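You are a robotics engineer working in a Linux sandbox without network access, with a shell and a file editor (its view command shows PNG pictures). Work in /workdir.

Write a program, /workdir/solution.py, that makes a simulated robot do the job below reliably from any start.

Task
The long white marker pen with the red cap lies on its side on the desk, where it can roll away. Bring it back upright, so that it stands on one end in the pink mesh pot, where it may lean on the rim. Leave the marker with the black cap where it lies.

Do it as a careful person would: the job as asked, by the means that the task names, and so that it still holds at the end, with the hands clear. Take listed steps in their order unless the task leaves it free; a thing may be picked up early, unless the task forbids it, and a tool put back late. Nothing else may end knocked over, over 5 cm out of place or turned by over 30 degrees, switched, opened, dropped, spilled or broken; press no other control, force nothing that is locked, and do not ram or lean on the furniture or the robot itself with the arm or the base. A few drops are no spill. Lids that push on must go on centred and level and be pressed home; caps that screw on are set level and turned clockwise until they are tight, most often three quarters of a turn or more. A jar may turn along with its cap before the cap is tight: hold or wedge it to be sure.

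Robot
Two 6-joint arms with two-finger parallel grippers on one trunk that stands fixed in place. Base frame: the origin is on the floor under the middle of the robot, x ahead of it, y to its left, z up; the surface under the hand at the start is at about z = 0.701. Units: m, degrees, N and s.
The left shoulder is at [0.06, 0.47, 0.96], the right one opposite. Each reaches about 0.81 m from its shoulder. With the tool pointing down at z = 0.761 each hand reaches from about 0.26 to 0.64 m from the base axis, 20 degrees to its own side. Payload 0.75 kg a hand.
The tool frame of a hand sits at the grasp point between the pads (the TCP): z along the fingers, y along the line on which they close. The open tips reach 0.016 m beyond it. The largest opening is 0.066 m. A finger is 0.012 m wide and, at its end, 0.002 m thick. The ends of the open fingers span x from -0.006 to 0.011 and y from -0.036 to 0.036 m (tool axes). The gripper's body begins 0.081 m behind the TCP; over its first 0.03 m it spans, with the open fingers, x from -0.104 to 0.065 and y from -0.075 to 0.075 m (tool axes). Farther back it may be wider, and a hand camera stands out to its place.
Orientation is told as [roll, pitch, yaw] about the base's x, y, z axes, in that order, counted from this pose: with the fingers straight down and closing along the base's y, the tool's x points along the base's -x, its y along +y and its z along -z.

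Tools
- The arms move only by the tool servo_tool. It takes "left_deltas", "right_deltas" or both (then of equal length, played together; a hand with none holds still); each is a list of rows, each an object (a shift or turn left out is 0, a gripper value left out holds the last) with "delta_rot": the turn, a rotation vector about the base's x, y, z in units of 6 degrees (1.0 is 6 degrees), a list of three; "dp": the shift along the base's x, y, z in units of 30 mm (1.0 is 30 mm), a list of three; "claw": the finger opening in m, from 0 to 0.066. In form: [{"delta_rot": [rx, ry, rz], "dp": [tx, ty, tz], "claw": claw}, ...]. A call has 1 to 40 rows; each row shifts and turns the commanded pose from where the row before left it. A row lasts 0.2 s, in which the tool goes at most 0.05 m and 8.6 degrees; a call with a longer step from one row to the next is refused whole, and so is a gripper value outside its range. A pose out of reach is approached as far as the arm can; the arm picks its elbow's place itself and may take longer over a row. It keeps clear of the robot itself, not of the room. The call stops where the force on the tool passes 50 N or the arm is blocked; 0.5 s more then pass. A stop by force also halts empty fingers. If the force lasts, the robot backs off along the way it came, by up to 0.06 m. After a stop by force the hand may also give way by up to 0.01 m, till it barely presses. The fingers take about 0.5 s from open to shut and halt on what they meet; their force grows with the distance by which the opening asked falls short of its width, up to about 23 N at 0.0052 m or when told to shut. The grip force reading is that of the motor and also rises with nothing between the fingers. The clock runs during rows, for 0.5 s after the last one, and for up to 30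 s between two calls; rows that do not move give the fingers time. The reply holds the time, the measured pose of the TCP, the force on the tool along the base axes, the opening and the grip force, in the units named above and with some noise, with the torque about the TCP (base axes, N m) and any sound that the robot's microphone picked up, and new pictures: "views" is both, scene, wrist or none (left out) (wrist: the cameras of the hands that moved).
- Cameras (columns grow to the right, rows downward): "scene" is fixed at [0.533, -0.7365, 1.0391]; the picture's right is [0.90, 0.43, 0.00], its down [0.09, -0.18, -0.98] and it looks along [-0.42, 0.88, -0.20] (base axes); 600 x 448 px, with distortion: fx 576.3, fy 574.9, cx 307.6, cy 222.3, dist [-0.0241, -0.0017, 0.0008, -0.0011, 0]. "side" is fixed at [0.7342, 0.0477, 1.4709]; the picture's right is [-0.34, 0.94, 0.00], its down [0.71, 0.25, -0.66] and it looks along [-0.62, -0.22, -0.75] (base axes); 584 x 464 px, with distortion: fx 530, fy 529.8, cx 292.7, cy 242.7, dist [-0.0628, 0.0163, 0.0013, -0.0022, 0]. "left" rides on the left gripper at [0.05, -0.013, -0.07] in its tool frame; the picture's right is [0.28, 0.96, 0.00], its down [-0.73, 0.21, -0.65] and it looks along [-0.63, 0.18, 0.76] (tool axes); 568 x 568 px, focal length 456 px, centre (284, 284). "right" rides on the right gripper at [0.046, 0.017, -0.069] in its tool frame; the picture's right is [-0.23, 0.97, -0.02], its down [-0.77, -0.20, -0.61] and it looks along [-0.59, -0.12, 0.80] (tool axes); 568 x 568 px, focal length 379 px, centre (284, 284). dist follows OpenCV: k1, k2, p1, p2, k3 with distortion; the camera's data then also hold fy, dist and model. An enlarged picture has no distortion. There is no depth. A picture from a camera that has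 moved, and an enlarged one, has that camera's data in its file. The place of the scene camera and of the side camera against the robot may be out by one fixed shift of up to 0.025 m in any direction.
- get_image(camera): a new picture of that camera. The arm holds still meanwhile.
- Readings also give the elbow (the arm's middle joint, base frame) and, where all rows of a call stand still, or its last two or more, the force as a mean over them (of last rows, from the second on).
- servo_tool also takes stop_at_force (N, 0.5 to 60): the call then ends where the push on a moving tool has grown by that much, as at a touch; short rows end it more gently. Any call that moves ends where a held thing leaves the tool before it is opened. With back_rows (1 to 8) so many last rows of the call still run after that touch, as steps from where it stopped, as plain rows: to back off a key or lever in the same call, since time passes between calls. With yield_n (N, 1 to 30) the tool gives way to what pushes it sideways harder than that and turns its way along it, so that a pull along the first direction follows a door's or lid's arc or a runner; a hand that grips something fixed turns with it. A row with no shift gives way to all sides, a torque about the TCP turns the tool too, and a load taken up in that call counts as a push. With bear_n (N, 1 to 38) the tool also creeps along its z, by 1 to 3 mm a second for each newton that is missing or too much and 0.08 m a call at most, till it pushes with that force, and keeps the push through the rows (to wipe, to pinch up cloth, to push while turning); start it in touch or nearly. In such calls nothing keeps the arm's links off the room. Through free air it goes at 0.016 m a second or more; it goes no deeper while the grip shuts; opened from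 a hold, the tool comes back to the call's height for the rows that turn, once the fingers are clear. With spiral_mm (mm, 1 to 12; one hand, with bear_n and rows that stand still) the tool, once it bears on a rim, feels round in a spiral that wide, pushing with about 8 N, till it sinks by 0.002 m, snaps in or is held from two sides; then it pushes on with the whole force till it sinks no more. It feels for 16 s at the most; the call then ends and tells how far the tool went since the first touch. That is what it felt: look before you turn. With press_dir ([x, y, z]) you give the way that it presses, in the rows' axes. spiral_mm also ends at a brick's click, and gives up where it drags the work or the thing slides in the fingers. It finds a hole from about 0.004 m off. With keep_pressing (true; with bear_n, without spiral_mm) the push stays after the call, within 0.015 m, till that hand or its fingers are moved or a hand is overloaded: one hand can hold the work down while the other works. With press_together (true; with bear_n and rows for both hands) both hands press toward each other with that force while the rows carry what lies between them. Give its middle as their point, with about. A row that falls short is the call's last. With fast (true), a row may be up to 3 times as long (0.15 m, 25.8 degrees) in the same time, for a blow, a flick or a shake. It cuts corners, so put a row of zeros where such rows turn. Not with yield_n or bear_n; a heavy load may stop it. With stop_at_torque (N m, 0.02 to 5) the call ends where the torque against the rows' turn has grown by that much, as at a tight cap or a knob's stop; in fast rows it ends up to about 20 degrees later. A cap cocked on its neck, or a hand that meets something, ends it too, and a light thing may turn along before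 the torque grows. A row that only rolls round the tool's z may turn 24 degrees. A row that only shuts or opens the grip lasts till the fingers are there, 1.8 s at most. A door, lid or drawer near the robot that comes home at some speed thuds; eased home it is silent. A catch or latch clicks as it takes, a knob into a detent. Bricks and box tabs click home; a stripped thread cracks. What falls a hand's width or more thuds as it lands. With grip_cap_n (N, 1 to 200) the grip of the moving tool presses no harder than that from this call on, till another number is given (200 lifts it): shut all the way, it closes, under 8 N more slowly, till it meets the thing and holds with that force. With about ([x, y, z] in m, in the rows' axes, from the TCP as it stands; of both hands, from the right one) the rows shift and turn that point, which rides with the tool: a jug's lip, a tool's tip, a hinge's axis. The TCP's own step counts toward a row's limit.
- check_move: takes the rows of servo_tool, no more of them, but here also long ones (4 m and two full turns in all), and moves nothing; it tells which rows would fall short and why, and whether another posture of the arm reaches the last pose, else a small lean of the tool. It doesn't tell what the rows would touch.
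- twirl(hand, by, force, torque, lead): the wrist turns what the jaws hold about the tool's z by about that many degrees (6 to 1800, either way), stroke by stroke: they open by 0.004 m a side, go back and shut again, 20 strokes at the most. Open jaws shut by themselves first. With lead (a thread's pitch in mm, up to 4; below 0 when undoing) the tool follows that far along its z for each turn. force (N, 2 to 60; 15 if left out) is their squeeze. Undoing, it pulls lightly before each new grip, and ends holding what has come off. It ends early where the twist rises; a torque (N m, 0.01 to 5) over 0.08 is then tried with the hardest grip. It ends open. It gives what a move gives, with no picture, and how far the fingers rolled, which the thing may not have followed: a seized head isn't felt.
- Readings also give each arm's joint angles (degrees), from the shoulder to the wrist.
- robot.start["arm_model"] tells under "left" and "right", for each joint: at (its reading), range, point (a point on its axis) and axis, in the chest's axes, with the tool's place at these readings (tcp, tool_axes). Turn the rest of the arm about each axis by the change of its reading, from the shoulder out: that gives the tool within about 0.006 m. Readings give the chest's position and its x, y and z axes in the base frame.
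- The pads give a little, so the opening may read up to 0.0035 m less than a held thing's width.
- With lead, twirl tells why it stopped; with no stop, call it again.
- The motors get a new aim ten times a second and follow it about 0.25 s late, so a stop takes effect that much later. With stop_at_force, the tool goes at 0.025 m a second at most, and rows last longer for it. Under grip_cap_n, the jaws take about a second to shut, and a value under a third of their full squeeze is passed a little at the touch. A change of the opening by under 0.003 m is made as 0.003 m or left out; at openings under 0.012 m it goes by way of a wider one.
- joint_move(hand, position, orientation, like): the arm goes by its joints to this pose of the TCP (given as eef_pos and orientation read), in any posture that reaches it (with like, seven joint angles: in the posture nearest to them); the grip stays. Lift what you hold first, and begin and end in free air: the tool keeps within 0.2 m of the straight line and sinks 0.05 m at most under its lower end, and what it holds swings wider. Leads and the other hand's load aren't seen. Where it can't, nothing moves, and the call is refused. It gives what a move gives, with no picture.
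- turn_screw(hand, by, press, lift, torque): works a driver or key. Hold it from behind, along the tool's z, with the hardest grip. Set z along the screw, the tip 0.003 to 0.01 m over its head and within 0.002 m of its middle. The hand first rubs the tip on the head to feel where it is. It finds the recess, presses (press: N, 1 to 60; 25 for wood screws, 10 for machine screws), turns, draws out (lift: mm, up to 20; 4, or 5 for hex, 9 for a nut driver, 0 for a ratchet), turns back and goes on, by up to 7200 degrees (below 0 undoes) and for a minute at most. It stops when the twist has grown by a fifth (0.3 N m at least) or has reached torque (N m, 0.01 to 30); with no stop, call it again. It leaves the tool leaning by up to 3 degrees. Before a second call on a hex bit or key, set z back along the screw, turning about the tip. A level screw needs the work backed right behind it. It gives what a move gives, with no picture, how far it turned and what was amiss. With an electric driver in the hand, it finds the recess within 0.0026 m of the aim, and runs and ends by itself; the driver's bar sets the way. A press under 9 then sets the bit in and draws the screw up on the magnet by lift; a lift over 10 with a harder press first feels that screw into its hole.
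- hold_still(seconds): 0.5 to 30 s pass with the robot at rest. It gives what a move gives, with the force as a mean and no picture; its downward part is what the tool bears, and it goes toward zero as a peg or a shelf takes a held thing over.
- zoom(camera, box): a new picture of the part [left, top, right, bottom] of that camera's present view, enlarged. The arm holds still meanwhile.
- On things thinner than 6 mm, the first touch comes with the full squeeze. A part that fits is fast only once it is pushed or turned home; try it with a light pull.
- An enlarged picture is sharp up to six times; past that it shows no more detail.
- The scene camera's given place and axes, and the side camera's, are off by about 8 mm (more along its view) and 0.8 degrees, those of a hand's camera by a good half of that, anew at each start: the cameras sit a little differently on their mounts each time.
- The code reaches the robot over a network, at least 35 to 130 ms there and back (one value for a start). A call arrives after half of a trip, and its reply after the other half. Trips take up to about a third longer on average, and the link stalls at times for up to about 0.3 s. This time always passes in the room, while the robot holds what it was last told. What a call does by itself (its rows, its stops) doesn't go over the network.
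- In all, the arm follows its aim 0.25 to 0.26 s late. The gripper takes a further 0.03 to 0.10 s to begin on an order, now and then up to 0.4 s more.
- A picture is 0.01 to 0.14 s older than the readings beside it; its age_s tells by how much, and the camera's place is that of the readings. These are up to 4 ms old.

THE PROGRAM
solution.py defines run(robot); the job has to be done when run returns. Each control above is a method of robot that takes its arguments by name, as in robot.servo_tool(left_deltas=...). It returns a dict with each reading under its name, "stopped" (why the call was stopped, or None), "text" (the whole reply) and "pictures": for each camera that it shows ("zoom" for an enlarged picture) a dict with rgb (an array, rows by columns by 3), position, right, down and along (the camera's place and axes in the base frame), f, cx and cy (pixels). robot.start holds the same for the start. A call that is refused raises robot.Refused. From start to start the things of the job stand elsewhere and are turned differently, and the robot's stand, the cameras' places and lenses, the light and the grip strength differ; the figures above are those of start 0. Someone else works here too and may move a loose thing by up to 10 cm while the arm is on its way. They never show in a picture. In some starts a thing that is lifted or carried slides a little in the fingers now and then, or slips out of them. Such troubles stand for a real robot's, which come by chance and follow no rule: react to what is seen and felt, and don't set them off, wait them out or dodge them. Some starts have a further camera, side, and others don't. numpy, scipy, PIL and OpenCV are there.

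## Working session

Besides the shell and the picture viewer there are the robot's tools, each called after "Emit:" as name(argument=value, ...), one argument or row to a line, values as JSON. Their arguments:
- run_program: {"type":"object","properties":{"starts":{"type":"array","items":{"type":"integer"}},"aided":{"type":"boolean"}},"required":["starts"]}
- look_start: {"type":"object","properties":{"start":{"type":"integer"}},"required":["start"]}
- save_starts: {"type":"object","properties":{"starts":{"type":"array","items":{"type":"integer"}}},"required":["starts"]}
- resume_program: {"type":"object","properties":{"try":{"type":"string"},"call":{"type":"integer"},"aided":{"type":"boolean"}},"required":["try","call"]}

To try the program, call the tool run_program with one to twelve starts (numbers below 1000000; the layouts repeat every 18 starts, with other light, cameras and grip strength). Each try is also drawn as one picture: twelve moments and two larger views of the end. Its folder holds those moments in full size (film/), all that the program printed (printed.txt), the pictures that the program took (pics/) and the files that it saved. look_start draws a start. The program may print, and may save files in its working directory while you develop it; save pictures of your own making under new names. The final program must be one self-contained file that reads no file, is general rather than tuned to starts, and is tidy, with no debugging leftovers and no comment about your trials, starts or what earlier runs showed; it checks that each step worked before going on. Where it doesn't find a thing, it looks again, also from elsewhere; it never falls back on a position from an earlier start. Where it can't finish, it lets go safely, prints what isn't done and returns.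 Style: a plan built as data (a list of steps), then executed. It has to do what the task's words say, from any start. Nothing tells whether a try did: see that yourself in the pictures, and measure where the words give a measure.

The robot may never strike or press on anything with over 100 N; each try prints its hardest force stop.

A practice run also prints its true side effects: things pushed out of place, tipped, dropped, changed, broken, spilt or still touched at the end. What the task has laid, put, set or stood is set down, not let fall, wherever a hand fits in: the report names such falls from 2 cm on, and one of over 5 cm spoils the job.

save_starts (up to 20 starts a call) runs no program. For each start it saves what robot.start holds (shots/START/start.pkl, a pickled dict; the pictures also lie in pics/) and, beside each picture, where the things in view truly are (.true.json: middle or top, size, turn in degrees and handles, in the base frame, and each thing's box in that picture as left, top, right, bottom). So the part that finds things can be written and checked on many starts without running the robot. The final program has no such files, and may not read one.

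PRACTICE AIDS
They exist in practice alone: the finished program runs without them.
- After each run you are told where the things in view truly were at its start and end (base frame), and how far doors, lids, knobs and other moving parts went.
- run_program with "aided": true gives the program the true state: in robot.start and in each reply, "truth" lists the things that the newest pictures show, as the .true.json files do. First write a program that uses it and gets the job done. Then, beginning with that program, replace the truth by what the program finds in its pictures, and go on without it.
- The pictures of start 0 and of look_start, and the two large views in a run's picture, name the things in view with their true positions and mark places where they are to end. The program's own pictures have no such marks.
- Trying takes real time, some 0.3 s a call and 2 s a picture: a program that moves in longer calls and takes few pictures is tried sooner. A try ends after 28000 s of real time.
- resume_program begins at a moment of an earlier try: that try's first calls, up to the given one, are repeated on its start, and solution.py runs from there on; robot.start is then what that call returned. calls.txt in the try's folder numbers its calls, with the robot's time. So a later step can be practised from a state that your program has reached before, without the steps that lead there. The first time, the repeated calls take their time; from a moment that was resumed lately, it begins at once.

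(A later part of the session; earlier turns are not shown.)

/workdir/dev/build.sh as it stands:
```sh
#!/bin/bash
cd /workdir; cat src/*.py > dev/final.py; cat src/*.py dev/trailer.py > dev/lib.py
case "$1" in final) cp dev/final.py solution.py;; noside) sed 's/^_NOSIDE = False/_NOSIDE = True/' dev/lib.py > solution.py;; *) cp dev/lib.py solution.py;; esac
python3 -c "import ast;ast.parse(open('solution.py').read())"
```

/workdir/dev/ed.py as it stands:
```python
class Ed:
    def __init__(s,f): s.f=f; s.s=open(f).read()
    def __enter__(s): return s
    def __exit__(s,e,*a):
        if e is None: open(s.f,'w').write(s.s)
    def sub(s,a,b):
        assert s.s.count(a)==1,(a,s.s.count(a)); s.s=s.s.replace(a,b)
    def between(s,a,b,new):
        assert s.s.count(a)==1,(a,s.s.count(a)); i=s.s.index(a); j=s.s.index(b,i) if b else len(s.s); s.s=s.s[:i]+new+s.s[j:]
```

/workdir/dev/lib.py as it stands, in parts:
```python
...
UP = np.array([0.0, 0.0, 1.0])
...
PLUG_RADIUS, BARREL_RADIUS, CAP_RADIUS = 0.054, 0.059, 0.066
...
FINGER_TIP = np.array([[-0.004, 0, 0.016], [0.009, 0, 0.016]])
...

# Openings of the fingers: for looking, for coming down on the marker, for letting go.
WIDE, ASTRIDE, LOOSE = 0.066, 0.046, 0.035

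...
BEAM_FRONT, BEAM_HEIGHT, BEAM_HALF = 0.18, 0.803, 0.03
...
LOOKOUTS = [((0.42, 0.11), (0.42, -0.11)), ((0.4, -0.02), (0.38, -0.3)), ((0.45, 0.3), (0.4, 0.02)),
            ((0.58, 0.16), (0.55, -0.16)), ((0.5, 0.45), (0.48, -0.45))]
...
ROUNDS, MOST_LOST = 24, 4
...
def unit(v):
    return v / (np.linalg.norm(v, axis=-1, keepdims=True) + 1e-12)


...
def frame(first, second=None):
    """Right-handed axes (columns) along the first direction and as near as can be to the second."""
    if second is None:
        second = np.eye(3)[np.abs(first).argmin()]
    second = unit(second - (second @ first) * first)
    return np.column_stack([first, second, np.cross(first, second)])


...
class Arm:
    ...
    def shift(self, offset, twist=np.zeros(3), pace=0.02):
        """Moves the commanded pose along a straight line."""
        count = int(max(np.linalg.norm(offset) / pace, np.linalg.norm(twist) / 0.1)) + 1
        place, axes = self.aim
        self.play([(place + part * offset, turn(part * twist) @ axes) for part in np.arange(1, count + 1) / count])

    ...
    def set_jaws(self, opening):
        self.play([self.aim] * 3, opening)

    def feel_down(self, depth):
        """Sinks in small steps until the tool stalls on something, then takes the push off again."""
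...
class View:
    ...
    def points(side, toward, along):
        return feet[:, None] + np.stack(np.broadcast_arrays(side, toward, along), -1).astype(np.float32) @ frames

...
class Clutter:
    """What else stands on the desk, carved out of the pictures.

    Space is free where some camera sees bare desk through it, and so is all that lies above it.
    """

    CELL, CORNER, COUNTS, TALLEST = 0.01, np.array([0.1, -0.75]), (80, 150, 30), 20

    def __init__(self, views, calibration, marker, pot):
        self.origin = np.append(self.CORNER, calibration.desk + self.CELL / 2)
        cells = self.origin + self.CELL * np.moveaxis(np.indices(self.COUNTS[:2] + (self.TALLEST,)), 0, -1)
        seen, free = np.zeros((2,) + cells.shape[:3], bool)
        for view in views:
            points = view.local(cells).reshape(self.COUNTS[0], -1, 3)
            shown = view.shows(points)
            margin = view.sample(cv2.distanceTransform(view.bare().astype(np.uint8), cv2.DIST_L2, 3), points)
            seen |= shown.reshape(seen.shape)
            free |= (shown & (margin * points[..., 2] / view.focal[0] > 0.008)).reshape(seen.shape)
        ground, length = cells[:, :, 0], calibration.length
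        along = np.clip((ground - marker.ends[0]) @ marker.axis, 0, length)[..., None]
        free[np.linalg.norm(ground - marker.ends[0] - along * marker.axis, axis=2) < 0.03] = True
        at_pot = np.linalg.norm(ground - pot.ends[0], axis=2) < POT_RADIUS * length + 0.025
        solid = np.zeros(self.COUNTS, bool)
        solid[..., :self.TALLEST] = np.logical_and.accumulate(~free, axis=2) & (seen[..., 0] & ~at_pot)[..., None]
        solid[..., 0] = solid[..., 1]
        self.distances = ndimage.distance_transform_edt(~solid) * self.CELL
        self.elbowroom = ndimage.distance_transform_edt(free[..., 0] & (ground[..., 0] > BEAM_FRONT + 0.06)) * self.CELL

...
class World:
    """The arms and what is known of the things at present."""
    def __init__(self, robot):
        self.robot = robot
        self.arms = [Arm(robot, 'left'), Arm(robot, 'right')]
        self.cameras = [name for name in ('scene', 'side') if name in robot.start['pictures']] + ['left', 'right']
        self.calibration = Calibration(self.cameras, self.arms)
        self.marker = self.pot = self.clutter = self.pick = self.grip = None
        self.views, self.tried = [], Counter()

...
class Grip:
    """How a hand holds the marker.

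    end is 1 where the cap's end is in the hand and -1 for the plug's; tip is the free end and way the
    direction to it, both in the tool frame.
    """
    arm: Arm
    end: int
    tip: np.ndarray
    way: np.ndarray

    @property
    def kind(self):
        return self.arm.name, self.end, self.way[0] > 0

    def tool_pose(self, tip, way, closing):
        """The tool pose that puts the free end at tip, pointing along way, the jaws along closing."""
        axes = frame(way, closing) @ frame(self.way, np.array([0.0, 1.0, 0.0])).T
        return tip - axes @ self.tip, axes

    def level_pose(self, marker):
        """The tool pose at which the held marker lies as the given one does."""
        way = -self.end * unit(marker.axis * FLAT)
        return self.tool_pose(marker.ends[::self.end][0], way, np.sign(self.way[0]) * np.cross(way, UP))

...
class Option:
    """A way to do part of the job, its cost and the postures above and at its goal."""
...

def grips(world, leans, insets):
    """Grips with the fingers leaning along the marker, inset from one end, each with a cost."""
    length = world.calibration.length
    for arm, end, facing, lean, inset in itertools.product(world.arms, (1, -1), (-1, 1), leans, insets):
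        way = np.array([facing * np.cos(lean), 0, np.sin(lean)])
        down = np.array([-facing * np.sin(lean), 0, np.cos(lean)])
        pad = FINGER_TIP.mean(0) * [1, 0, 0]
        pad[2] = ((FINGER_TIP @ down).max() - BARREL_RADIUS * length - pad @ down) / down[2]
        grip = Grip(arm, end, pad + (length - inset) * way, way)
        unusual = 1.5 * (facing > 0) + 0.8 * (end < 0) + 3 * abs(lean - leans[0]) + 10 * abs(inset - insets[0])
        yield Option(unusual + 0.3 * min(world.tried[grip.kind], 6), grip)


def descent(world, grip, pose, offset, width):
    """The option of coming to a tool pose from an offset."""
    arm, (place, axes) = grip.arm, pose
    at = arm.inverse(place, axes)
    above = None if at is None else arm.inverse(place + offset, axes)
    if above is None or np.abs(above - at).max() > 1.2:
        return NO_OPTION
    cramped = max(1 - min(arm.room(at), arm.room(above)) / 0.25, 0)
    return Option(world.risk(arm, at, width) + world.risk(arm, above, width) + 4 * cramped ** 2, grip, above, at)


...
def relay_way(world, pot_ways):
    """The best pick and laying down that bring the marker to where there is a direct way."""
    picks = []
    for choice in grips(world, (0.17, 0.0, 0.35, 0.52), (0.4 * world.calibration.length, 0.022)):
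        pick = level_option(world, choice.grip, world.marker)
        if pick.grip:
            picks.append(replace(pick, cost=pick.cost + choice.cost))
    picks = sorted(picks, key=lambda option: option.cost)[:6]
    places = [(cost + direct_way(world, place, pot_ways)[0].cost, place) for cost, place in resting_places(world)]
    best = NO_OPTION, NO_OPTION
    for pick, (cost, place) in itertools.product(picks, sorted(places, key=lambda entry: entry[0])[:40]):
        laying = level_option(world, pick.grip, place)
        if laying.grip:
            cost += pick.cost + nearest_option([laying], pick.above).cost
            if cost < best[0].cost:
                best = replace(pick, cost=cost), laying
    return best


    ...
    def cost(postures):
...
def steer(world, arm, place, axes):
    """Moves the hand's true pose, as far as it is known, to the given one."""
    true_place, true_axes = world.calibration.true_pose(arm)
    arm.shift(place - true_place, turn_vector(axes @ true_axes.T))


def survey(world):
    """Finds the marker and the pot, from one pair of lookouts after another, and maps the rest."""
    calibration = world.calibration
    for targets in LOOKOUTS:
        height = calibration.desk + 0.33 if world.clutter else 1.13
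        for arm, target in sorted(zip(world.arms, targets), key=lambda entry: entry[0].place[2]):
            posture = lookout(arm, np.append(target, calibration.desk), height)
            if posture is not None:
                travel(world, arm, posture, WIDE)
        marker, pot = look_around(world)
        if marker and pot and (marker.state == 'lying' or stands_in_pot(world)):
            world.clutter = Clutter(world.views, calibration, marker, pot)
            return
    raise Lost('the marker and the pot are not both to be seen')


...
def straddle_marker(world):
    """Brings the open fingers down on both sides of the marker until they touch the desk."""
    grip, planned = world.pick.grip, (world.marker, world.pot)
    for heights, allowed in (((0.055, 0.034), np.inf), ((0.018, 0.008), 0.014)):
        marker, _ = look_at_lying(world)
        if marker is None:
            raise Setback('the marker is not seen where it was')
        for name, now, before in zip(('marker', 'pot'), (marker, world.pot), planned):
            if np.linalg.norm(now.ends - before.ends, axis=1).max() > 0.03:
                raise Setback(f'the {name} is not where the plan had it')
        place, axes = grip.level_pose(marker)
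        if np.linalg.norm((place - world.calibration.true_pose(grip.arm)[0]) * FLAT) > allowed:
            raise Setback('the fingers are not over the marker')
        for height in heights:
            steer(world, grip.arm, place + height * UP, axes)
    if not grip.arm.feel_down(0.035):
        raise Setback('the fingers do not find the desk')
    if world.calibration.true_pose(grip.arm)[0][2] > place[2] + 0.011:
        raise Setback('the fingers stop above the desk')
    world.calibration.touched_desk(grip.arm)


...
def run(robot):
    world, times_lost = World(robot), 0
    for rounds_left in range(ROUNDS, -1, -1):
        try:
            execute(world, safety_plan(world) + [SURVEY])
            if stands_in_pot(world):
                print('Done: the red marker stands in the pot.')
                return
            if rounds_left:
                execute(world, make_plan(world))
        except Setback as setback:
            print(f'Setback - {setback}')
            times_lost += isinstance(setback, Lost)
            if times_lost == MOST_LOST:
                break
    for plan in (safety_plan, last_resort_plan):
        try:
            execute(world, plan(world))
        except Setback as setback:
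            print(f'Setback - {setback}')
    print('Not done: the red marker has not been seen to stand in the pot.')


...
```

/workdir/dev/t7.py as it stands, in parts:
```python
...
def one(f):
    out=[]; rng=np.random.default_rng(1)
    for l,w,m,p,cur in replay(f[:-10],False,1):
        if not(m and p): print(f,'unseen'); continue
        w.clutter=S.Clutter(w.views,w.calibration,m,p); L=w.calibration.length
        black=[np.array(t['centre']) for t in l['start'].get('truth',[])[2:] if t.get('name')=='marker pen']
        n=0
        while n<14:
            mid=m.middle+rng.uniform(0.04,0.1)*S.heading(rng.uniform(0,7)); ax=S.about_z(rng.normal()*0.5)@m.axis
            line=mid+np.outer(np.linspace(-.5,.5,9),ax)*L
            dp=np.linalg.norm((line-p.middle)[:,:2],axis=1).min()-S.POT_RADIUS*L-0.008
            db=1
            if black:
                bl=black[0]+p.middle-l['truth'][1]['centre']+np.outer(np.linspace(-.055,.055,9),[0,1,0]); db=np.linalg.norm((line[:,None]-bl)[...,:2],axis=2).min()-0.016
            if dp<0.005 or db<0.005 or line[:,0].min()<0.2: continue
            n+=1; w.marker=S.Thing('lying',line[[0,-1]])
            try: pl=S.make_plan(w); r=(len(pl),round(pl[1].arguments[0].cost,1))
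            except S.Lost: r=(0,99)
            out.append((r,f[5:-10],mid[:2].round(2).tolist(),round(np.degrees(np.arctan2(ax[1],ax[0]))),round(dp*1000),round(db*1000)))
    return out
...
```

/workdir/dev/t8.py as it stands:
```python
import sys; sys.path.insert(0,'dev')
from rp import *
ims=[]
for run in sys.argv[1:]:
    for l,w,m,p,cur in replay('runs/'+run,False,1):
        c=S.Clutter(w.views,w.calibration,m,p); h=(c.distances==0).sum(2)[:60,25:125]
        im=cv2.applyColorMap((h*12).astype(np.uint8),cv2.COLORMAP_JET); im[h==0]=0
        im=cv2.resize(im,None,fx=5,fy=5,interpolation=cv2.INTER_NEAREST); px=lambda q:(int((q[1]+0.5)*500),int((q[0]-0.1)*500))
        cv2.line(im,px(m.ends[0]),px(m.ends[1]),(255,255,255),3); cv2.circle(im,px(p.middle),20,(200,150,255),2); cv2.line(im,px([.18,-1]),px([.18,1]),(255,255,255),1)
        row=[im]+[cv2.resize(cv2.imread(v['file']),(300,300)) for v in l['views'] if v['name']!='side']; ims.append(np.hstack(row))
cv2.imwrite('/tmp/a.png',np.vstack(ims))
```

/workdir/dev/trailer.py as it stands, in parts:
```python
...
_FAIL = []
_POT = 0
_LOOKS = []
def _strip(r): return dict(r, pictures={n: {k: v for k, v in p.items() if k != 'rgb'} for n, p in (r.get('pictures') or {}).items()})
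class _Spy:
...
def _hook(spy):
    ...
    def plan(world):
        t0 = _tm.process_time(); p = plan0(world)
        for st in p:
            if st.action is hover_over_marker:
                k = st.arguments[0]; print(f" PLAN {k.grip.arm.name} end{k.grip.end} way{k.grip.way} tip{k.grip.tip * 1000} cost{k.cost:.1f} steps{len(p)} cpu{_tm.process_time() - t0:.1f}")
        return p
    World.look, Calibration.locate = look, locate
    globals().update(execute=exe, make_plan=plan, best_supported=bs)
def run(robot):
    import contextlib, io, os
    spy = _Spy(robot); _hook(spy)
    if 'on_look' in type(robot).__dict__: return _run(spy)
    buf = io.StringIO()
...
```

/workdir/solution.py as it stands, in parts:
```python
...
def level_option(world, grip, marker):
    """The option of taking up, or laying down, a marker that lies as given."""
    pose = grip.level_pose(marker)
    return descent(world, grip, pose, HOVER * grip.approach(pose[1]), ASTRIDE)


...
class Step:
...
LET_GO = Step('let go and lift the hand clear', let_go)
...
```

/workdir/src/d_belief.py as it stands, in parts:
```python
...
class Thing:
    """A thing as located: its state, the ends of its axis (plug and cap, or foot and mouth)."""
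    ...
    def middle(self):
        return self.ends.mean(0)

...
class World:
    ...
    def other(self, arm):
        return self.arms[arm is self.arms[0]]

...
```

View /tmp/a.png

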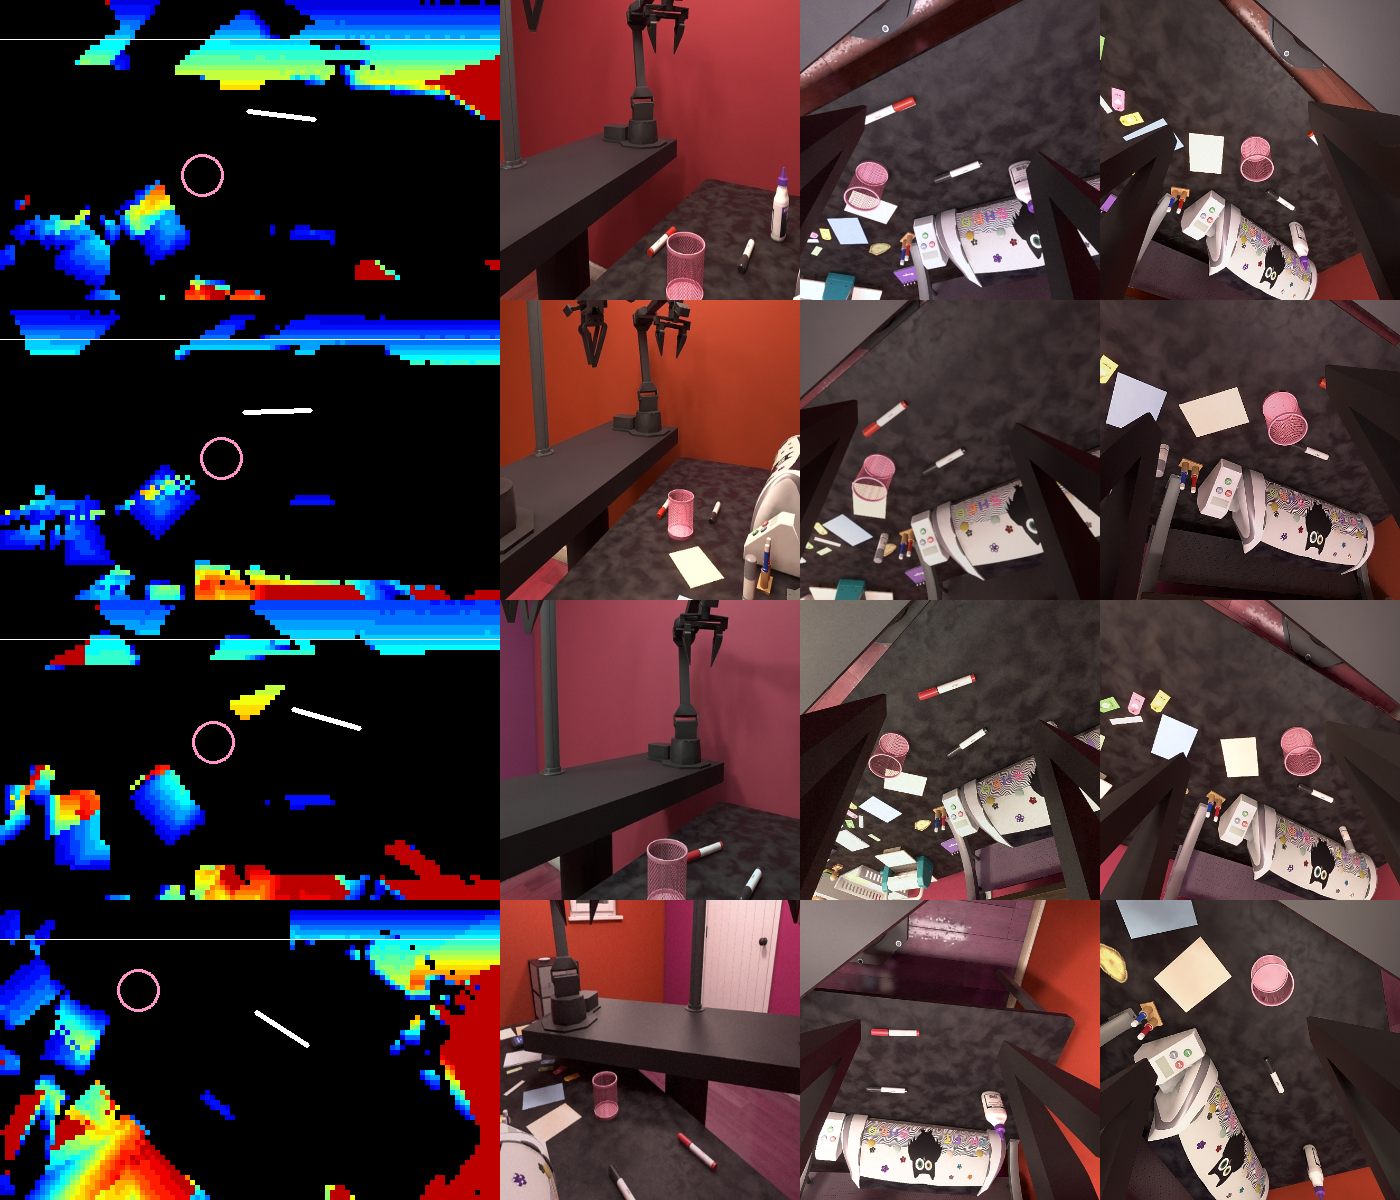

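```bash
cd /workdir && PYTHONPATH=dev python3 - <<'EOF'
from ed import Ed
with Ed('src/a_head.py') as e:
    e.sub('''# Openings of the fingers: for looking, for coming down on the marker, for letting go.
WIDE, ASTRIDE, LOOSE = 0.066, 0.046, 0.035''','''# Openings of the fingers: for looking, for coming down on the marker, for letting go, close around it.
WIDE, ASTRIDE, LOOSE, SNUG = 0.066, 0.046, 0.035, 0.024''')
with Ed('src/d_belief.py') as e:
    e.sub('''    Space is free where some camera sees bare desk through it, and so is all that lies above it.
''','''    Space is free where some camera sees bare desk through it, and so is all that lies above it.
    The pot, what it hides, and the gap between the robot and the desk are left out.
''')
    e.sub('''        seen, free = np.zeros((2,) + cells.shape[:3], bool)
''','''        ground, length = cells[:, :, 0], calibration.length
        seen, free = np.zeros(ground.shape[:2], bool), np.zeros(cells.shape[:3], bool)
''')
    e.sub('''            seen |= shown.reshape(seen.shape)
            free |= (shown & (margin * points[..., 2] / view.focal[0] > 0.008)).reshape(seen.shape)
        ground, length = cells[:, :, 0], calibration.length
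''','''            past_pot = np.linalg.norm(np.cross(unit(ground - view.place), pot.middle - view.place), axis=2)
            seen |= shown.reshape(free.shape)[..., 0] & (past_pot > 0.52 * length)
            free |= (shown & (margin * points[..., 2] / view.focal[0] > 0.008)).reshape(free.shape)
        ahead = ground[..., 0] - BEAM_FRONT
        in_gap = np.logical_and.accumulate(~free[..., 0] | (ahead < 0.03), axis=0) & (ahead < 0.13)
''')
    e.sub("(seen[..., 0] & ~at_pot)[..., None]","(seen & ~at_pot & ~in_gap)[..., None]")
    e.sub("free[..., 0] & (ground[..., 0] > BEAM_FRONT + 0.06))","free[..., 0] & (ahead > 0.06))")
    e.sub("self.views, self.tried = [], Counter()","self.views, self.tried, self.times_lost = [], Counter(), 0")
with Ed('src/e_plan.py') as e:
    e.sub('''    direction to it, both in the tool frame.
''','''    direction to it, both in the tool frame. roll tilts the hand to one side of the lying marker.
''')
    e.sub('''    way: np.ndarray

''','''    way: np.ndarray
    roll: float = 0.0

''')
    e.sub('''        return self.tool_pose(marker.ends[::self.end][0], way, np.sign(self.way[0]) * np.cross(way, UP))''',
'''        closing = np.sign(self.way[0]) * np.cross(way, UP) + np.tan(self.roll) * UP
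        return self.tool_pose(marker.ends[::self.end][0], way, closing)''')
    e.between('def grips(world, leans, insets):','def descent(','''def grips(world, leans, insets, rolls=(0.0,)):
    """Grips with the fingers leaning along the marker, inset from one end, each with a cost."""
    length = world.calibration.length
    for arm, end, facing, lean, inset, roll in itertools.product(world.arms, (1, -1), (-1, 1), leans, insets, rolls):
        way = np.array([facing * np.cos(lean), 0, np.sin(lean)])
        down = np.array([-facing * np.sin(lean), 0, np.cos(lean)])
        depth = BARREL_RADIUS * length - abs(roll) * SNUG / 2
        pad = FINGER_TIP.mean(0) * [1, 0, 0]
        pad[2] = ((FINGER_TIP @ down).max() - depth - pad @ down) / down[2]
        grip = Grip(arm, end, pad + (length - inset) * way, way, roll)
        unusual = 1.5 * (facing > 0) + 0.8 * (end < 0) + 3 * abs(lean - leans[0]) + 10 * abs(inset - insets[0])
        yield Option(unusual + 12 * abs(roll) + 0.3 * min(world.tried[grip.kind], 6), grip)


''')
    e.sub('''    for choice in grips(world, (0.17, 0.0, 0.35, 0.52), (0.4 * world.calibration.length, 0.022)):''',
'''    leans, rolls = (0.17, 0.0, 0.35, 0.52), (0.0, 0.22, -0.22, 0.38, -0.38)
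    for choice in grips(world, leans, (0.4 * world.calibration.length, 0.022), rolls):''')
with Ed('src/f_steps.py') as e:
    e.sub("    for targets in LOOKOUTS:\n","    for targets in np.roll(LOOKOUTS, -world.times_lost, axis=0):\n")
    e.sub('''            steer(world, grip.arm, place + height * UP, axes)
    if not grip.arm.feel_down(0.035):''','''            steer(world, grip.arm, place + (height + abs(grip.roll) * (ASTRIDE - SNUG) / 2) * UP, axes)
    if grip.roll and grip.arm.feel_down(0.035):
        # Only the lower finger of a tilted hand touches; with the jaws nearly shut the other gets deeper.
        grip.arm.set_jaws(SNUG)
        grip.arm.shift(-0.007 * UP)
    if not grip.arm.feel_down(0.035):''')
    e.sub("    world, times_lost = World(robot), 0\n","    world = World(robot)\n")
    e.sub("            times_lost += isinstance(setback, Lost)\n            if times_lost == MOST_LOST:","            world.times_lost += isinstance(setback, Lost)\n            if world.times_lost == MOST_LOST:")
with Ed('dev/t7.py') as e:
    e.sub("round(pl[1].arguments[0].cost,1))","round(pl[1].arguments[0].cost,1),pl[1].arguments[0].grip.roll)")
    e.sub("n<14","n<40")
EOF
cat src/*.py dev/trailer.py > dev/lib.py; python3 dev/t8.py 012_start31 014_start38 013_start36; time OMP_NUM_THREADS=1 OPENBLAS_NUM_THREADS=1 timeout 570 python3 dev/t7.py | sed 's/np.float64//g'
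```

```text
18 720 Counter({9: 577, 7: 143})
((9, (10.9), 0.0), '014_start43', [0.49, 0.07], -80, 60, 5)
((9, (7.9), 0.0), '013_start37', [0.22, 0.19], -83, 312, 302)
((7, (7.9), -0.38), '012_start29', [0.23, 0.04], -97, 149, 240)
((7, (7.8), 0.0), '014_start43', [0.48, 0.09], -92, 41, 24)
((7, (7.3), -0.38), '013_start32', [0.24, -0.03], -94, 112, 226)
((9, (7.3), 0.0), '012_start31', [0.3, 0.15], 69, 205, 1000)
((7, (7.2), 0.38), '012_start31', [0.25, 0.09], 93, 186, 1000)
((7, (6.9), 0.22), '013_start32', [0.23, -0.0], -71, 134, 225)
((7, (6.6), -0.22), '013_start32', [0.29, -0.13], -8, 47, 154)
((7, (6.4), 0.38), '012_start29', [0.24, 0.08], -78, 133, 230)
((7, (6.4), -0.38), '012_start31', [0.24, 0.05], 74, 196, 1000)
((9, (6.3), 0.0), '012_start26', [0.43, 0.0], -136, 56, 59)
((9, (6.1), 0.0), '012_start31', [0.25, 0.06], 102, 159, 1000)
((7, (5.7), -0.22), '014_start38', [0.25, 0.18], -96, 182, 231)
((7, (5.6), -0.22), '014_start42', [0.25, 0.06], 86, 151, 294)
((7, (5.5), -0.22), '012_start31', [0.26, 0.06], 87, 165, 1000)
((7, (5.4), -0.22), '012_start27', [0.58, 0.12], -141, 333, 14)
((9, (5.3), 0.0), '014_start39', [0.36, -0.08], 174, 32, 140)
((7, (5.3), 0.22), '012_start29', [0.25, 0.05], -84, 116, 225)
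((9, (5.0), 0.0), '013_start36', [0.32, 0.15], -136, 284, 229)
((9, (5.0), 0.0), '014_start43', [0.41, 0.12], -74, 44, 77)
((9, (4.9), 0.0), '013_start36', [0.3, 0.14], -110, 266, 226)
((9, (4.9), 0.0), '014_start39', [0.28, 0.03], 162, 132, 169)
((9, (4.8), 0.0), '013_start33', [0.31, 0.14], -80, 185, 224)
real	1m58.144s
user	3m49.027s
sys	0m0.547s
```

View /tmp/a.png

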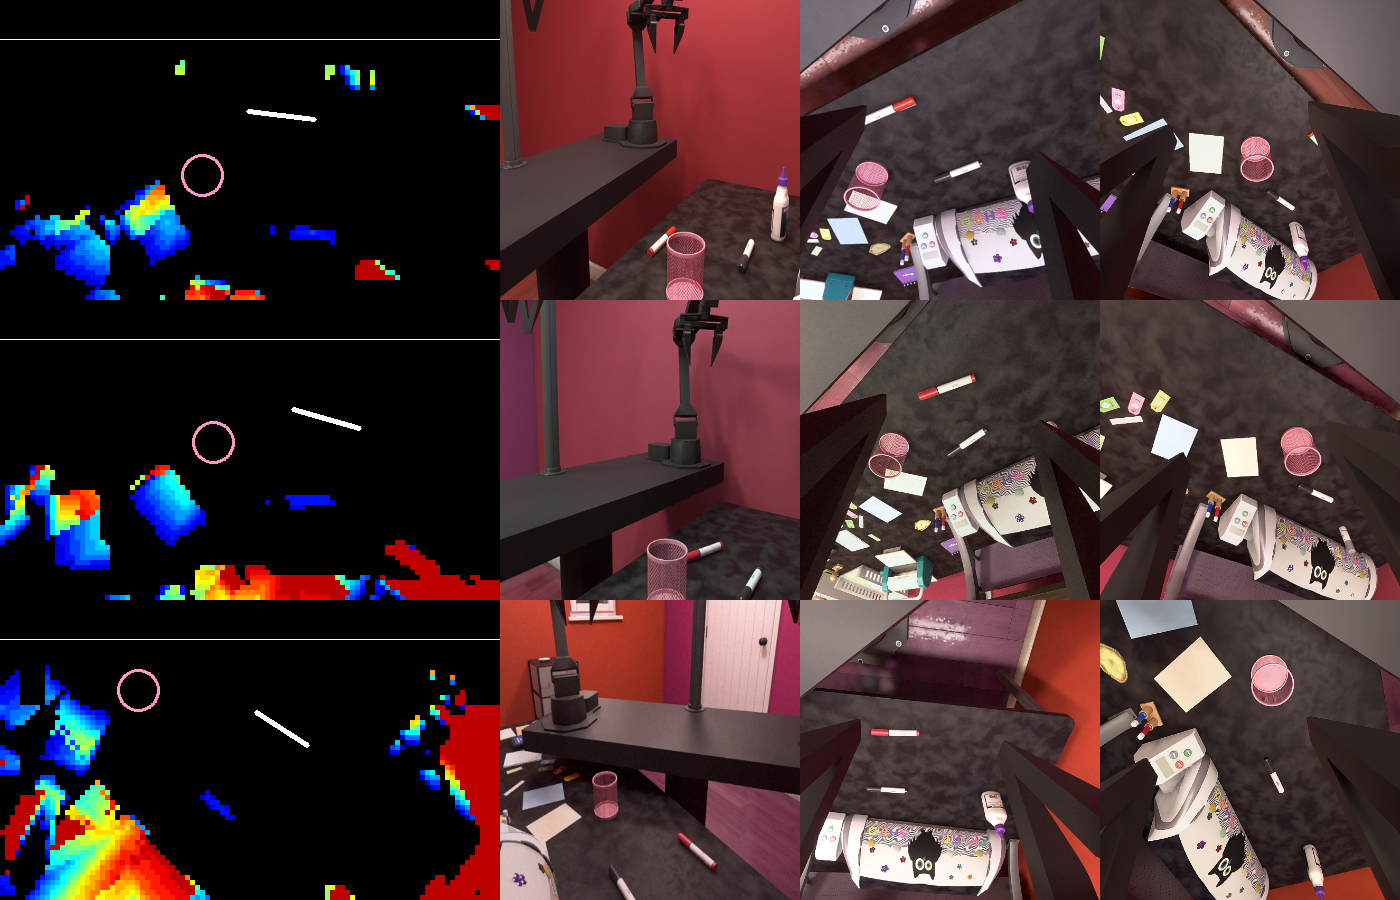

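```bash
cd /workdir && PYTHONPATH=dev python3 - <<'EOF'
from ed import Ed
with Ed('src/d_belief.py') as e:
    e.sub('''        in_gap = np.logical_and.accumulate(~free[..., 0] | (ahead < 0.03), axis=0) & (ahead < 0.13)
''','''        desk = ndimage.binary_opening(free[..., 0], iterations=2) & (ahead > 0.03)
        in_gap = np.logical_and.accumulate(~desk, axis=0) & (ahead < 0.13)
''')
with Ed('dev/trailer.py') as e:
    e.sub("_POT = 0\n","_POT = 0\n_NEAR = []\n")
    e.sub("        t0 = _tm.process_time(); p = plan0(world)\n",'''        t0 = _tm.process_time(); p = plan0(world)
        if _NEAR and world.marker.middle[0] < 0.262: _NEAR.clear()
        if _NEAR:
            c = world.calibration; best = np.inf
            for sg in (1, -1):
                th = Thing('lying', np.array([_NEAR[0], 0.07, c.desk + BARREL_RADIUS * c.length]) + np.outer([-.5, .5], [0, sg, 0]) * c.length)
                for ch in grips(world, (0.17, 0, 0.35), (0.4 * c.length,), (0.22, -0.22, 0.38, -0.38)):
                    a, b = level_option(world, ch.grip, world.marker), level_option(world, ch.grip, th)
                    if a.cost + b.cost + ch.cost < best: best, pk, ly = a.cost + b.cost + ch.cost, a, b
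            p = [Step('post', post_watcher, (world.other(pk.grip.arm), th.middle, [pk.at, pk.above, ly.above, ly.at])), Step('hover', hover_over_marker, (pk,)), *p[2:5], Step('lay near', lay_marker, (ly,)), LET_GO]
''')
    e.sub("end{k.grip.end} ","end{k.grip.end} roll{k.grip.roll} ")
EOF
dev/build.sh; sed -i "s/^_NEAR = \[\]/_NEAR = [0.245]/" solution.py; grep -n "^_FAIL\|^_POT\|^_NOS\|^_NEAR" solution.py
```

```text
1436:_NOSIDE = False
1437:_FAIL = []
1438:_POT = 0
1439:_NEAR = [0.245]
```

Emit:
run_program(
  starts=[47,56,50,65],
  aided=true,
)

```text
start 47: the program ran to its end; ended at 179 s after 205 calls; force stops 0; side effects: none; picture: runs/018_start47/film.png
truly, at the start (base frame, m): marker pen middle [0.312, 0.043, 0.728], turned -88.0 degrees; pen pot middle [0.406, -0.066, 0.767], turned 82.0 degrees; marker pen middle [0.485, 0.082, 0.728], turned -90.0 degrees; cream mount board blank middle [0.487, -0.19, 0.72], turned -136.0 degrees; plotter front door middle [0.672, 0.225, 0.823], turned to -0.0 degrees (shut 0.0, open 106.0); plotter start button middle [0.63, -0.094, 0.776], slid to -0.0 (shut 0.0, open 0.002)
truly, at the end (base frame, m): marker pen middle [0.406, -0.063, 0.789], turned -27.0 degrees; pen pot middle [0.408, -0.066, 0.767], turned 82.0 degrees; cream mount board blank middle [0.487, -0.19, 0.72], turned -136.0 degrees; star gift tag middle [0.485, -0.422, 0.72], turned -108.0 degrees
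truly, parts that move: plotter front door turns from 0 (shut) to 106 (open) degrees: -0 at the start, -0 to -0 on the way, -0 at the end; plotter start button slides from 0 (shut) to 2 (open) mm: -0 at the start, -0 to -0 on the way, -0 at the end; plotter power button slides from 0 (shut) to 2 (open) mm: -0 at the start, -0 to -0 on the way, -0 at the end; plotter unload button slides from 0 (shut) to 2 (open) mm: -0 at the start, -0 to -0 on the way, -0 at the end; plotter top lid turns from 0 (shut) to 100 (open) degrees: -0 at the start, -0 to -0 on the way, -0 at the end; big sticker maker crank turns from 0 (shut) to 360 (open) degrees: 0 at the start, 0 to 0 on the way, 0 at the end
Done: the red marker stands in the pot.

start 56: the program ran to its end; ended at 198 s after 226 calls; force stops 0; side effects: none; picture: runs/018_start56/film.png
truly, at the start (base frame, m): marker pen middle [0.338, 0.164, 0.715], turned -107.0 degrees; pen pot middle [0.383, -0.061, 0.756], turned 74.0 degrees; marker pen middle [0.495, 0.108, 0.715], turned -86.0 degrees; glue stick middle [0.581, 0.311, 0.752], turned 34.0 degrees; plotter front door middle [0.67, 0.264, 0.809], turned to -0.0 degrees (shut 0.0, open 106.0); cream mount board blank middle [0.516, -0.156, 0.707], turned -53.0 degrees; plotter start button middle [0.653, -0.055, 0.762], slid to -0.0 (shut 0.0, open 0.002); plotter unload button middle [0.674, -0.069, 0.781], slid to -0.0 (shut 0.0, open 0.002); plotter top lid middle [0.769, 0.262, 0.867], turned to -0.0 degrees (shut 0.0, open 100.0); plotter power button middle [0.675, -0.042, 0.781], slid to -0.0 (shut 0.0, open 0.002); craft plotter middle [0.741, 0.232, 0.791], turned -91.0 degrees
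truly, at the end (base frame, m): marker pen middle [0.381, -0.064, 0.779], turned -21.0 degrees; pen pot middle [0.383, -0.061, 0.756], turned 74.0 degrees; star gift tag middle [0.48, -0.411, 0.707], turned -99.0 degrees; cream mount board blank middle [0.516, -0.156, 0.707], turned -53.0 degrees; glue stick middle [0.581, 0.311, 0.752], turned 34.0 degrees
truly, parts that move: plotter front door turns from 0 (shut) to 106 (open) degrees: -0 at the start, -0 to -0 on the way, -0 at the end; plotter start button slides from 0 (shut) to 2 (open) mm: -0 at the start, -0 to -0 on the way, -0 at the end; plotter unload button slides from 0 (shut) to 2 (open) mm: -0 at the start, -0 to -0 on the way, -0 at the end; plotter top lid turns from 0 (shut) to 100 (open) degrees: -0 at the start, -0 to -0 on the way, -0 at the end; plotter power button slides from 0 (shut) to 2 (open) mm: -0 at the start, -0 to -0 on the way, -0 at the end
Done: the red marker stands in the pot.

start 50: the program ran to its end; ended at 435 s after 418 calls; force stops 0; side effects: none; picture: runs/018_start50/film.png
truly, at the start (base frame, m): marker pen middle [0.308, -0.028, 0.725], turned -29.0 degrees; pen pot middle [0.326, -0.216, 0.762], turned 30.0 degrees; marker pen middle [0.501, 0.024, 0.725], turned -96.0 degrees; cream mount board blank middle [0.527, -0.282, 0.717], turned -81.0 degrees; star gift tag middle [0.401, -0.48, 0.717], turned -75.0 degrees; blue mount board blank middle [0.478, -0.428, 0.717], turned -110.0 degrees; glue bottle middle [0.607, -0.369, 0.799], turned 116.0 degrees; plotter start button middle [0.628, -0.162, 0.772], slid to -0.0 (shut 0.0, open 0.002); plotter power button middle [0.652, -0.153, 0.791], slid to -0.0 (shut 0.0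, open 0.002); heart gift tag middle [0.413, -0.532, 0.717], turned -111.0 degrees; plotter front door middle [0.698, 0.148, 0.819], turned to -0.0 degrees (shut 0.0, open 106.0); plotter unload button middle [0.646, -0.179, 0.791], slid to -0.0 (shut 0.0, open 0.002); blue plotter pen middle [0.654, -0.276, 0.763], turned -110.0 degrees; red plotter pen middle [0.664, -0.25, 0.763], turned -110.0 degrees; leaf gift tag middle [0.417, -0.576, 0.717], turned -117.0 degrees; plotter pen stand middle [0.659, -0.263, 0.736], turned -110.0 degrees
truly, at the end (base frame, m): marker pen middle [0.32, -0.212, 0.783], turned -52.0 degrees; pen pot middle [0.326, -0.216, 0.762], turned 30.0 degrees; star gift tag middle [0.401, -0.48, 0.717], turned -75.0 degrees; blue mount board blank middle [0.478, -0.428, 0.717], turned -110.0 degrees; cream mount board blank middle [0.527, -0.282, 0.717], turned -81.0 degrees
truly, parts that move: plotter start button slides from 0 (shut) to 2 (open) mm: -0 at the start, -0 to -0 on the way, -0 at the end; plotter power button slides from 0 (shut) to 2 (open) mm: -0 at the start, -0 to -0 on the way, -0 at the end; plotter front door turns from 0 (shut) to 106 (open) degrees: -0 at the start, -0 to -0 on the way, -0 at the end; plotter unload button slides from 0 (shut) to 2 (open) mm: -0 at the start, -0 to -0 on the way, -0 at the end; plotter top lid turns from 0 (shut) to 100 (open) degrees: -0 at the start, -0 to -0 on the way, -0 at the end
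Setback - lower the fingers around it: the marker is not where the plan had it
Setback - grip it: the red marker is not seen between the fingers
Setback - grip it: the red marker is not seen between the fingers
Setback - grip it: the red marker is not seen between the fingers
Setback - grip it: the red marker is not seen between the fingers
Setback - grip it: the red marker is not seen between the fingers
Done: the red marker stands in the pot.

start 65: the program ran to its end; ended at 227 s after 233 calls; force stops 0; side effects: none; picture: runs/018_start65/film.png
truly, at the start (base frame, m): marker pen middle [0.312, 0.043, 0.728], turned -88.0 degrees; pen pot middle [0.406, -0.066, 0.767], turned 82.0 degrees; marker pen middle [0.485, 0.082, 0.728], turned -90.0 degrees; cream mount board blank middle [0.487, -0.19, 0.72], turned -136.0 degrees; plotter start button middle [0.63, -0.094, 0.776], slid to -0.0 (shut 0.0, open 0.002); plotter unload button middle [0.651, -0.109, 0.794], slid to -0.0 (shut 0.0, open 0.002); plotter front door middle [0.672, 0.226, 0.823], turned to -0.0 degrees (shut 0.0, open 106.0); plotter power button middle [0.654, -0.083, 0.794], slid to -0.0 (shut 0.0, open 0.002); glue stick middle [0.632, -0.267, 0.764], turned 172.0 degrees; red plotter pen middle [0.665, -0.173, 0.766], turned -95.0 degrees; blue plotter pen middle [0.662, -0.201, 0.766], turned -95.0 degrees; blue mount board blank middle [0.545, -0.352, 0.72], turned -92.0 degrees
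truly, at the end (base frame, m): marker pen middle [0.408, -0.064, 0.789], turned -80.0 degrees; pen pot middle [0.407, -0.066, 0.767], turned 82.0 degrees; cream mount board blank middle [0.487, -0.19, 0.72], turned -136.0 degrees; star gift tag middle [0.485, -0.422, 0.72], turned -108.0 degrees; heart gift tag middle [0.453, -0.498, 0.72], turned -74.0 degrees
truly, parts that move: plotter start button slides from 0 (shut) to 2 (open) mm: -0 at the start, -0 to -0 on the way, -0 at the end; plotter unload button slides from 0 (shut) to 2 (open) mm: -0 at the start, -0 to -0 on the way, -0 at the end; plotter front door turns from 0 (shut) to 106 (open) degrees: -0 at the start, -0 to -0 on the way, -0 at the end; plotter power button slides from 0 (shut) to 2 (open) mm: -0 at the start, -0 to -0 on the way, -0 at the end; plotter top lid turns from 0 (shut) to 100 (open) degrees: -0 at the start, -0 to -0 on the way, -0 at the end; big sticker maker crank turns from 0 (shut) to 360 (open) degrees: 0 at the start, 0 to 0 on the way, 0 at the end
Setback - lower the fingers around it: the marker is not where the plan had it
Done: the red marker stands in the pot.
```

```bash
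cd /workdir && for r in 47 56 65; do dev/T 018_start$r | grep "PLAN\|lift it\|let go" | cut -c1-130; echo; done;  dev/T 018_start50 | cut -c1-130 | head -56
```

```text
 PLAN left end-1 roll-0.38 way[-1.   0.   0.2] tip[-75.2   0.   27.2] cost0.0 steps7 cpu0.2
 step lift it 31.3 tip[-74.4  -0.1  27.3] lean10 w0.0151 pot[101.9   7.6]
 step let go and lift the hand clear 46.4 tip[-75.7   0.2  23.5] lean9 w0.0151 pot[177.3  11.2]
 PLAN left end1 roll0.38 way[-1.   0.   0.2] tip[-75.2   0.   27.2] cost6.1 steps7 cpu1.0
 step lift it 88.4 tip[-78.2   0.9  25.7] lean8 w0.0151 pot[262.6   7.7]
 step let go and lift the hand clear 103.9 tip[-79.7   0.3  26.4] lean9 w0.0151 pot[316.    9.2]
 PLAN right end1 roll0.0 way[-0.9  0.   0.5] tip[-93.2   0.   65.6] cost1.6 steps9 cpu0.1
 step lift it 139.8 tip[-94.5   1.4  64.2] lean29 w0.0187 pot[312.3   8.5]
 step let go and lift the hand clear 167.5 tip[-94.8   5.2  66.5] lean30 w0.0184 pot[2.1 4.6]

 PLAN left end1 roll0.38 way[-1.   0.   0.2] tip[-78.6   0.   27.5] cost0.0 steps7 cpu0.2
 step lift it 35.4 tip[-82.7   1.3  27.1] lean8 w0.0163 pot[293.9   8.3]
 step let go and lift the hand clear 53.9 tip[-86.3   3.   28.8] lean7 w0.0163 pot[248.8   6.2]
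 PLAN left end1 roll0.38 way[-1.   0.   0.2] tip[-78.1   0.   27.4] cost6.5 steps7 cpu1.1
 step lift it 98.3 tip[-84.3   3.9  26.4] lean6 w0.0169 pot[246.3   8.4]
 step let go and lift the hand clear 115.3 tip[-85.7   4.6  26.2] lean6 w0.0169 pot[312.2  12.3]
 PLAN right end1 roll0.0 way[-0.9  0.   0.5] tip[-97.4   0.   67.7] cost1.6 steps9 cpu0.1
 step lift it 151.6 tip[-99.6   0.9  67.2] lean29 w0.0193 pot[311.2  10.2]
 step let go and lift the hand clear 186.8 tip[-93.7   7.1  69.8] lean32 w0.0193 pot[7.6 6.5]

 PLAN left end-1 roll-0.38 way[-1.   0.   0.2] tip[-75.5   0.   27.2] cost0.0 steps7 cpu0.2
 PLAN left end1 roll0.38 way[-1.  0.  0.] tip[-76.2   0.   12.8] cost0.0 steps7 cpu0.2
 step lift it 61.3 tip[-74.8   0.7  10.3] lean-1 w0.015 pot[246.6  10.9]
 step let go and lift the hand clear 77.9 tip[-76.9  -1.8  10.6] lean-0 w0.015 pot[261.5   9.3]
 PLAN left end1 roll0.38 way[-1.   0.   0.2] tip[-74.8   0.   27.2] cost6.6 steps7 cpu1.0
 step lift it 123.6 tip[-73.1  -0.4  25.6] lean9 w0.015 pot[260.9   8.5]
 step let go and lift the hand clear 144.6 tip[-73.8  -1.3  25.3] lean9 w0.015 pot[253.1   9.9]
 PLAN right end1 roll0.0 way[-0.9  0.   0.5] tip[-92.9   0.   65.4] cost2.2 steps9 cpu0.1
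 step lift it 183.5 tip[-96.1   3.7  64.1] lean30 w0.0163 pot[253.7  10.6]
 step let go and lift the hand clear 214.1 tip[-96.1   4.9  66.7] lean31 w0.0163 pot[2.5 5.4]

  look t5.8 lyin sc63 si67 | stan sc45 si51 ri53 dL3.0 dz4.2 m[ -8.9 -10.5   4.1] p[ -9.7 -14.4   5.3]
 PLAN left end1 roll0.38 way[-1.   0.   0.2] tip[-72.5   0.   27. ] cost0.5 steps7 cpu0.2
 step hover 10.7 
  look t17.6 lyin sc69 si70 le52 ri68 | stan sc43 si53 ri28 dL2.5 dz2.1 m[-4.2 -0.5  1.9] p[-3.8 -3.4  3.1]
  look t22.9 lyin sc76 ri65 | stan sc43 si53 ri29 dL1.4 dz2.9 m[-4.6  0.1  1.5] p[-1.8 -2.2  3.4]
Setback - lower the fingers around it: the marker is not where the plan had it
 step lift the left hand clear 22.9 
  look t37.0 lyin sc72 si73 | stan sc45 si52 ri56 dL2.0 dz0.6 m[-4.8 -0.1 -0.5] p[-4.8 -3.2  1.3]
 PLAN left end-1 roll-0.38 way[-1.  0.  0.] tip[-73.    0.   13.1] cost0.0 steps7 cpu1.3
 step hover 43.2 
  look t47.0 lyin sc75 si74 le63 ri69 | stan sc45 si52 ri30 dL1.2 dz1.3 m[-0.6 -2.5  0. ] p[-0.7 -4.1  1.8]
  look t52.3 lyin sc37 si68 le71 ri71 | stan sc45 si52 ri30 dL0.5 dz3.1 m[ 0.6 -2.7  1.8] p[ 0.3 -3.7  3.3]
  look t67.2 held si36 le56 ri61 | stan sc45 si52 ri30 dL0.4 dz3.2 m[ 0.8 -3.2  1.4] p[ 0.6 -3.5  3.4]
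 step lift it 67.2 tip[-73.5  -1.3  12.4] lean0 w0.0144 pot[250.2   7.7]
  look t71.4 held si38 le54 ri60 | stan sc45 si52 ri30 dL0.3 dz3.3 m[ 1.  -2.5  1.3] p[ 0.7 -3.5  3.4]
 step lay near 71.4 tip[-73.8  -1.8  11.9] lean-0 w0.0144 pot[252.5  52.9]
  look t76.9 held si34 le42 ri61 | stan sc45 si52 le28 ri30 dL0.1 dz3.2 m[ 0.1 -3.8  1.8] p[ 1.5 -3.2  3.2]
 step let go and lift the hand clear 85.7 tip[-74.    1.1  11.5] lean-1 w0.0144 pot[239.1   8.9]
 step lift the left hand clear 89.9 
  look t98.2 lyin sc73 si73 | stan sc44 si52 ri56 dL0.2 dz2.5 m[-1.2 -1.   1.2] p[-0.3 -4.   2.6]
 PLAN left end1 roll0.38 way[-1.   0.   0.2] tip[-70.8   0.   26.9] cost6.8 steps7 cpu1.2
  look t110.4 lyin sc74 si36 le65 ri67 | stan sc45 si53 dL-0.1 dz3.9 m[0.3 0.5 2.6] p[ 0.3 -2.8  3.8]
  look t115.7 lyin sc68 le65 ri47 | stan sc45 si53 dL-0.3 dz3.7 m[1.2 1.2 2.4] p[ 0.2 -2.6  3.5]
  look t132.2 held le69 | stan sc45 si52 dL-0.4 dz3.3 m[-0.7  1.8  1.6] p[ 0.2 -2.7  3.1]
 step lift it 132.2 tip[-71.2   0.9  25.1] lean9 w0.0144 pot[362.9   7.9]
  look t136.5 held le69 | stan sc46 si52 dL-0.5 dz3.3 m[0.5 1.4 1.2] p[ 0.4 -2.8  3.2]
 step lay the marker within better reach 136.5 tip[-71.1   1.2  24.1] lean8 w0.0144 pot[367.   55.2]
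  look t141.5 held le60 ri57 | stan sc41 si53 dL-0.7 dz3.7 m[-0.4  5.9  0.5] p[ 0.5 -2.5  3.5]
 step let go and lift the hand clear 155.6 tip[-74.8   2.9  26.8] lean9 w0.0144 pot[400.6   6.3]
 step lift the left hand clear 159.3 
  look t169.8 lyin si74 le67 | stan sc44 si52 ri55 dL-0.1 dz3.6 m[ 0.1 -0.8  2.4] p[-0.6 -2.7  3.5]
 PLAN right end1 roll0.0 way[-0.9  0.   0.5] tip[-86.6   0.   62.3] cost1.7 steps9 cpu0.1
  look t179.7 lyin si76 le34 ri81 | stan sc42 si53 le50 dL-0.2 dz3.5 m[-1.1 -1.5  2.2] p[-0.7 -3.2  3.4]
  look t184.9 lyin si64 le33 ri83 | stan sc45 si54 le47 dL-0.4 dz3.2 m[ 1.3 -1.9  2. ] p[-0.6 -2.9  3. ]
  look t195.4 stan sc45 si54 le42 dL-0.4 dz1.9 p[-0.9 -3.2  1.8]
Setback - grip it: the red marker is not seen between the fingers
 step lift the right hand clear 195.4 
  look t207.2 lyin si75 le67 | stan sc45 si51 ri55 dL0.4 dz1.2 m[-1.8 -1.1  0. ] p[-0.4 -4.4  1.3]
 PLAN right end1 roll0.0 way[-0.9  0.   0.5] tip[-87.    0.   62.5] cost1.9 steps9 cpu0.1
  look t217.4 lyin si76 le34 ri81 | stan sc41 si53 le50 dL0.4 dz1.5 m[-2.2 -1.5  0.3] p[-1.  -4.6  1.7]
  look t222.9 lyin si49 le32 ri83 | stan sc45 si54 le47 dL0.1 dz1.6 m[-0.  -1.6  0.4] p[-0.9 -4.3  1.6]
  look t232.5 stan sc45 si54 le42 dL0.1 dz1.0 p[-1.1 -4.4  1. ]
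Setback - grip it: the red marker is not seen between the fingers
 step lift the right hand clear 232.5 
  look t244.3 lyin si75 le68 | stan sc45 si52 ri55 dL0.7 dz0.4 m[-1.9 -1.8 -0.8] p[-0.8 -5.4  0.6]
 PLAN right end1 roll0.0 way[-0.9  0.   0.5] tip[-87.3   0.   62.7] cost2.2 steps9 cpu0.1
  look t254.3 lyin si76 le34 ri81 | stan sc42 si53 le50 dL0.6 dz0.7 m[-2.7 -1.3 -0.6] p[-0.5 -5.5  0.9]
  look t259.7 lyin si44 le30 ri82 | stan sc45 si54 le47 dL0.4 dz0.5 m[-0.4  0.1 -0.7] p[-0.9 -5.3  0.7]
  look t269.4 stan sc45 si54 le41 dL0.3 dz0.6 p[-0.7 -5.3  0.7]
Setback - grip it: the red marker is not seen between the fingers
 step lift the right hand clear 269.4 
  look t280.9 lyin si75 le64 | stan sc45 si52 ri56 dL0.9 dz0.2 m[-2.1 -2.1 -0.9] p[-1.3 -6.3  0.5]
 PLAN right end1 roll0.0 way[-0.9  0.   0.5] tip[-87.5   0.   62.7] cost2.5 steps9 cpu0.1
  look t290.9 lyin si76 le31 ri81 | stan sc42 si53 le49 dL0.9 dz0.3 m[-2.4 -2.  -0.9] p[-0.6 -6.2  0.7]
  look t296.4 lyin si62 le31 ri82 | stan sc45 si55 le43 dL0.7 dz0.4 m[-1.  -2.  -0.8] p[-1.2 -5.9  0.6]
  look t307.8 stan sc45 si54 le41 dL0.6 dz-0.0 p[-1.2 -6.1  0.2]
```

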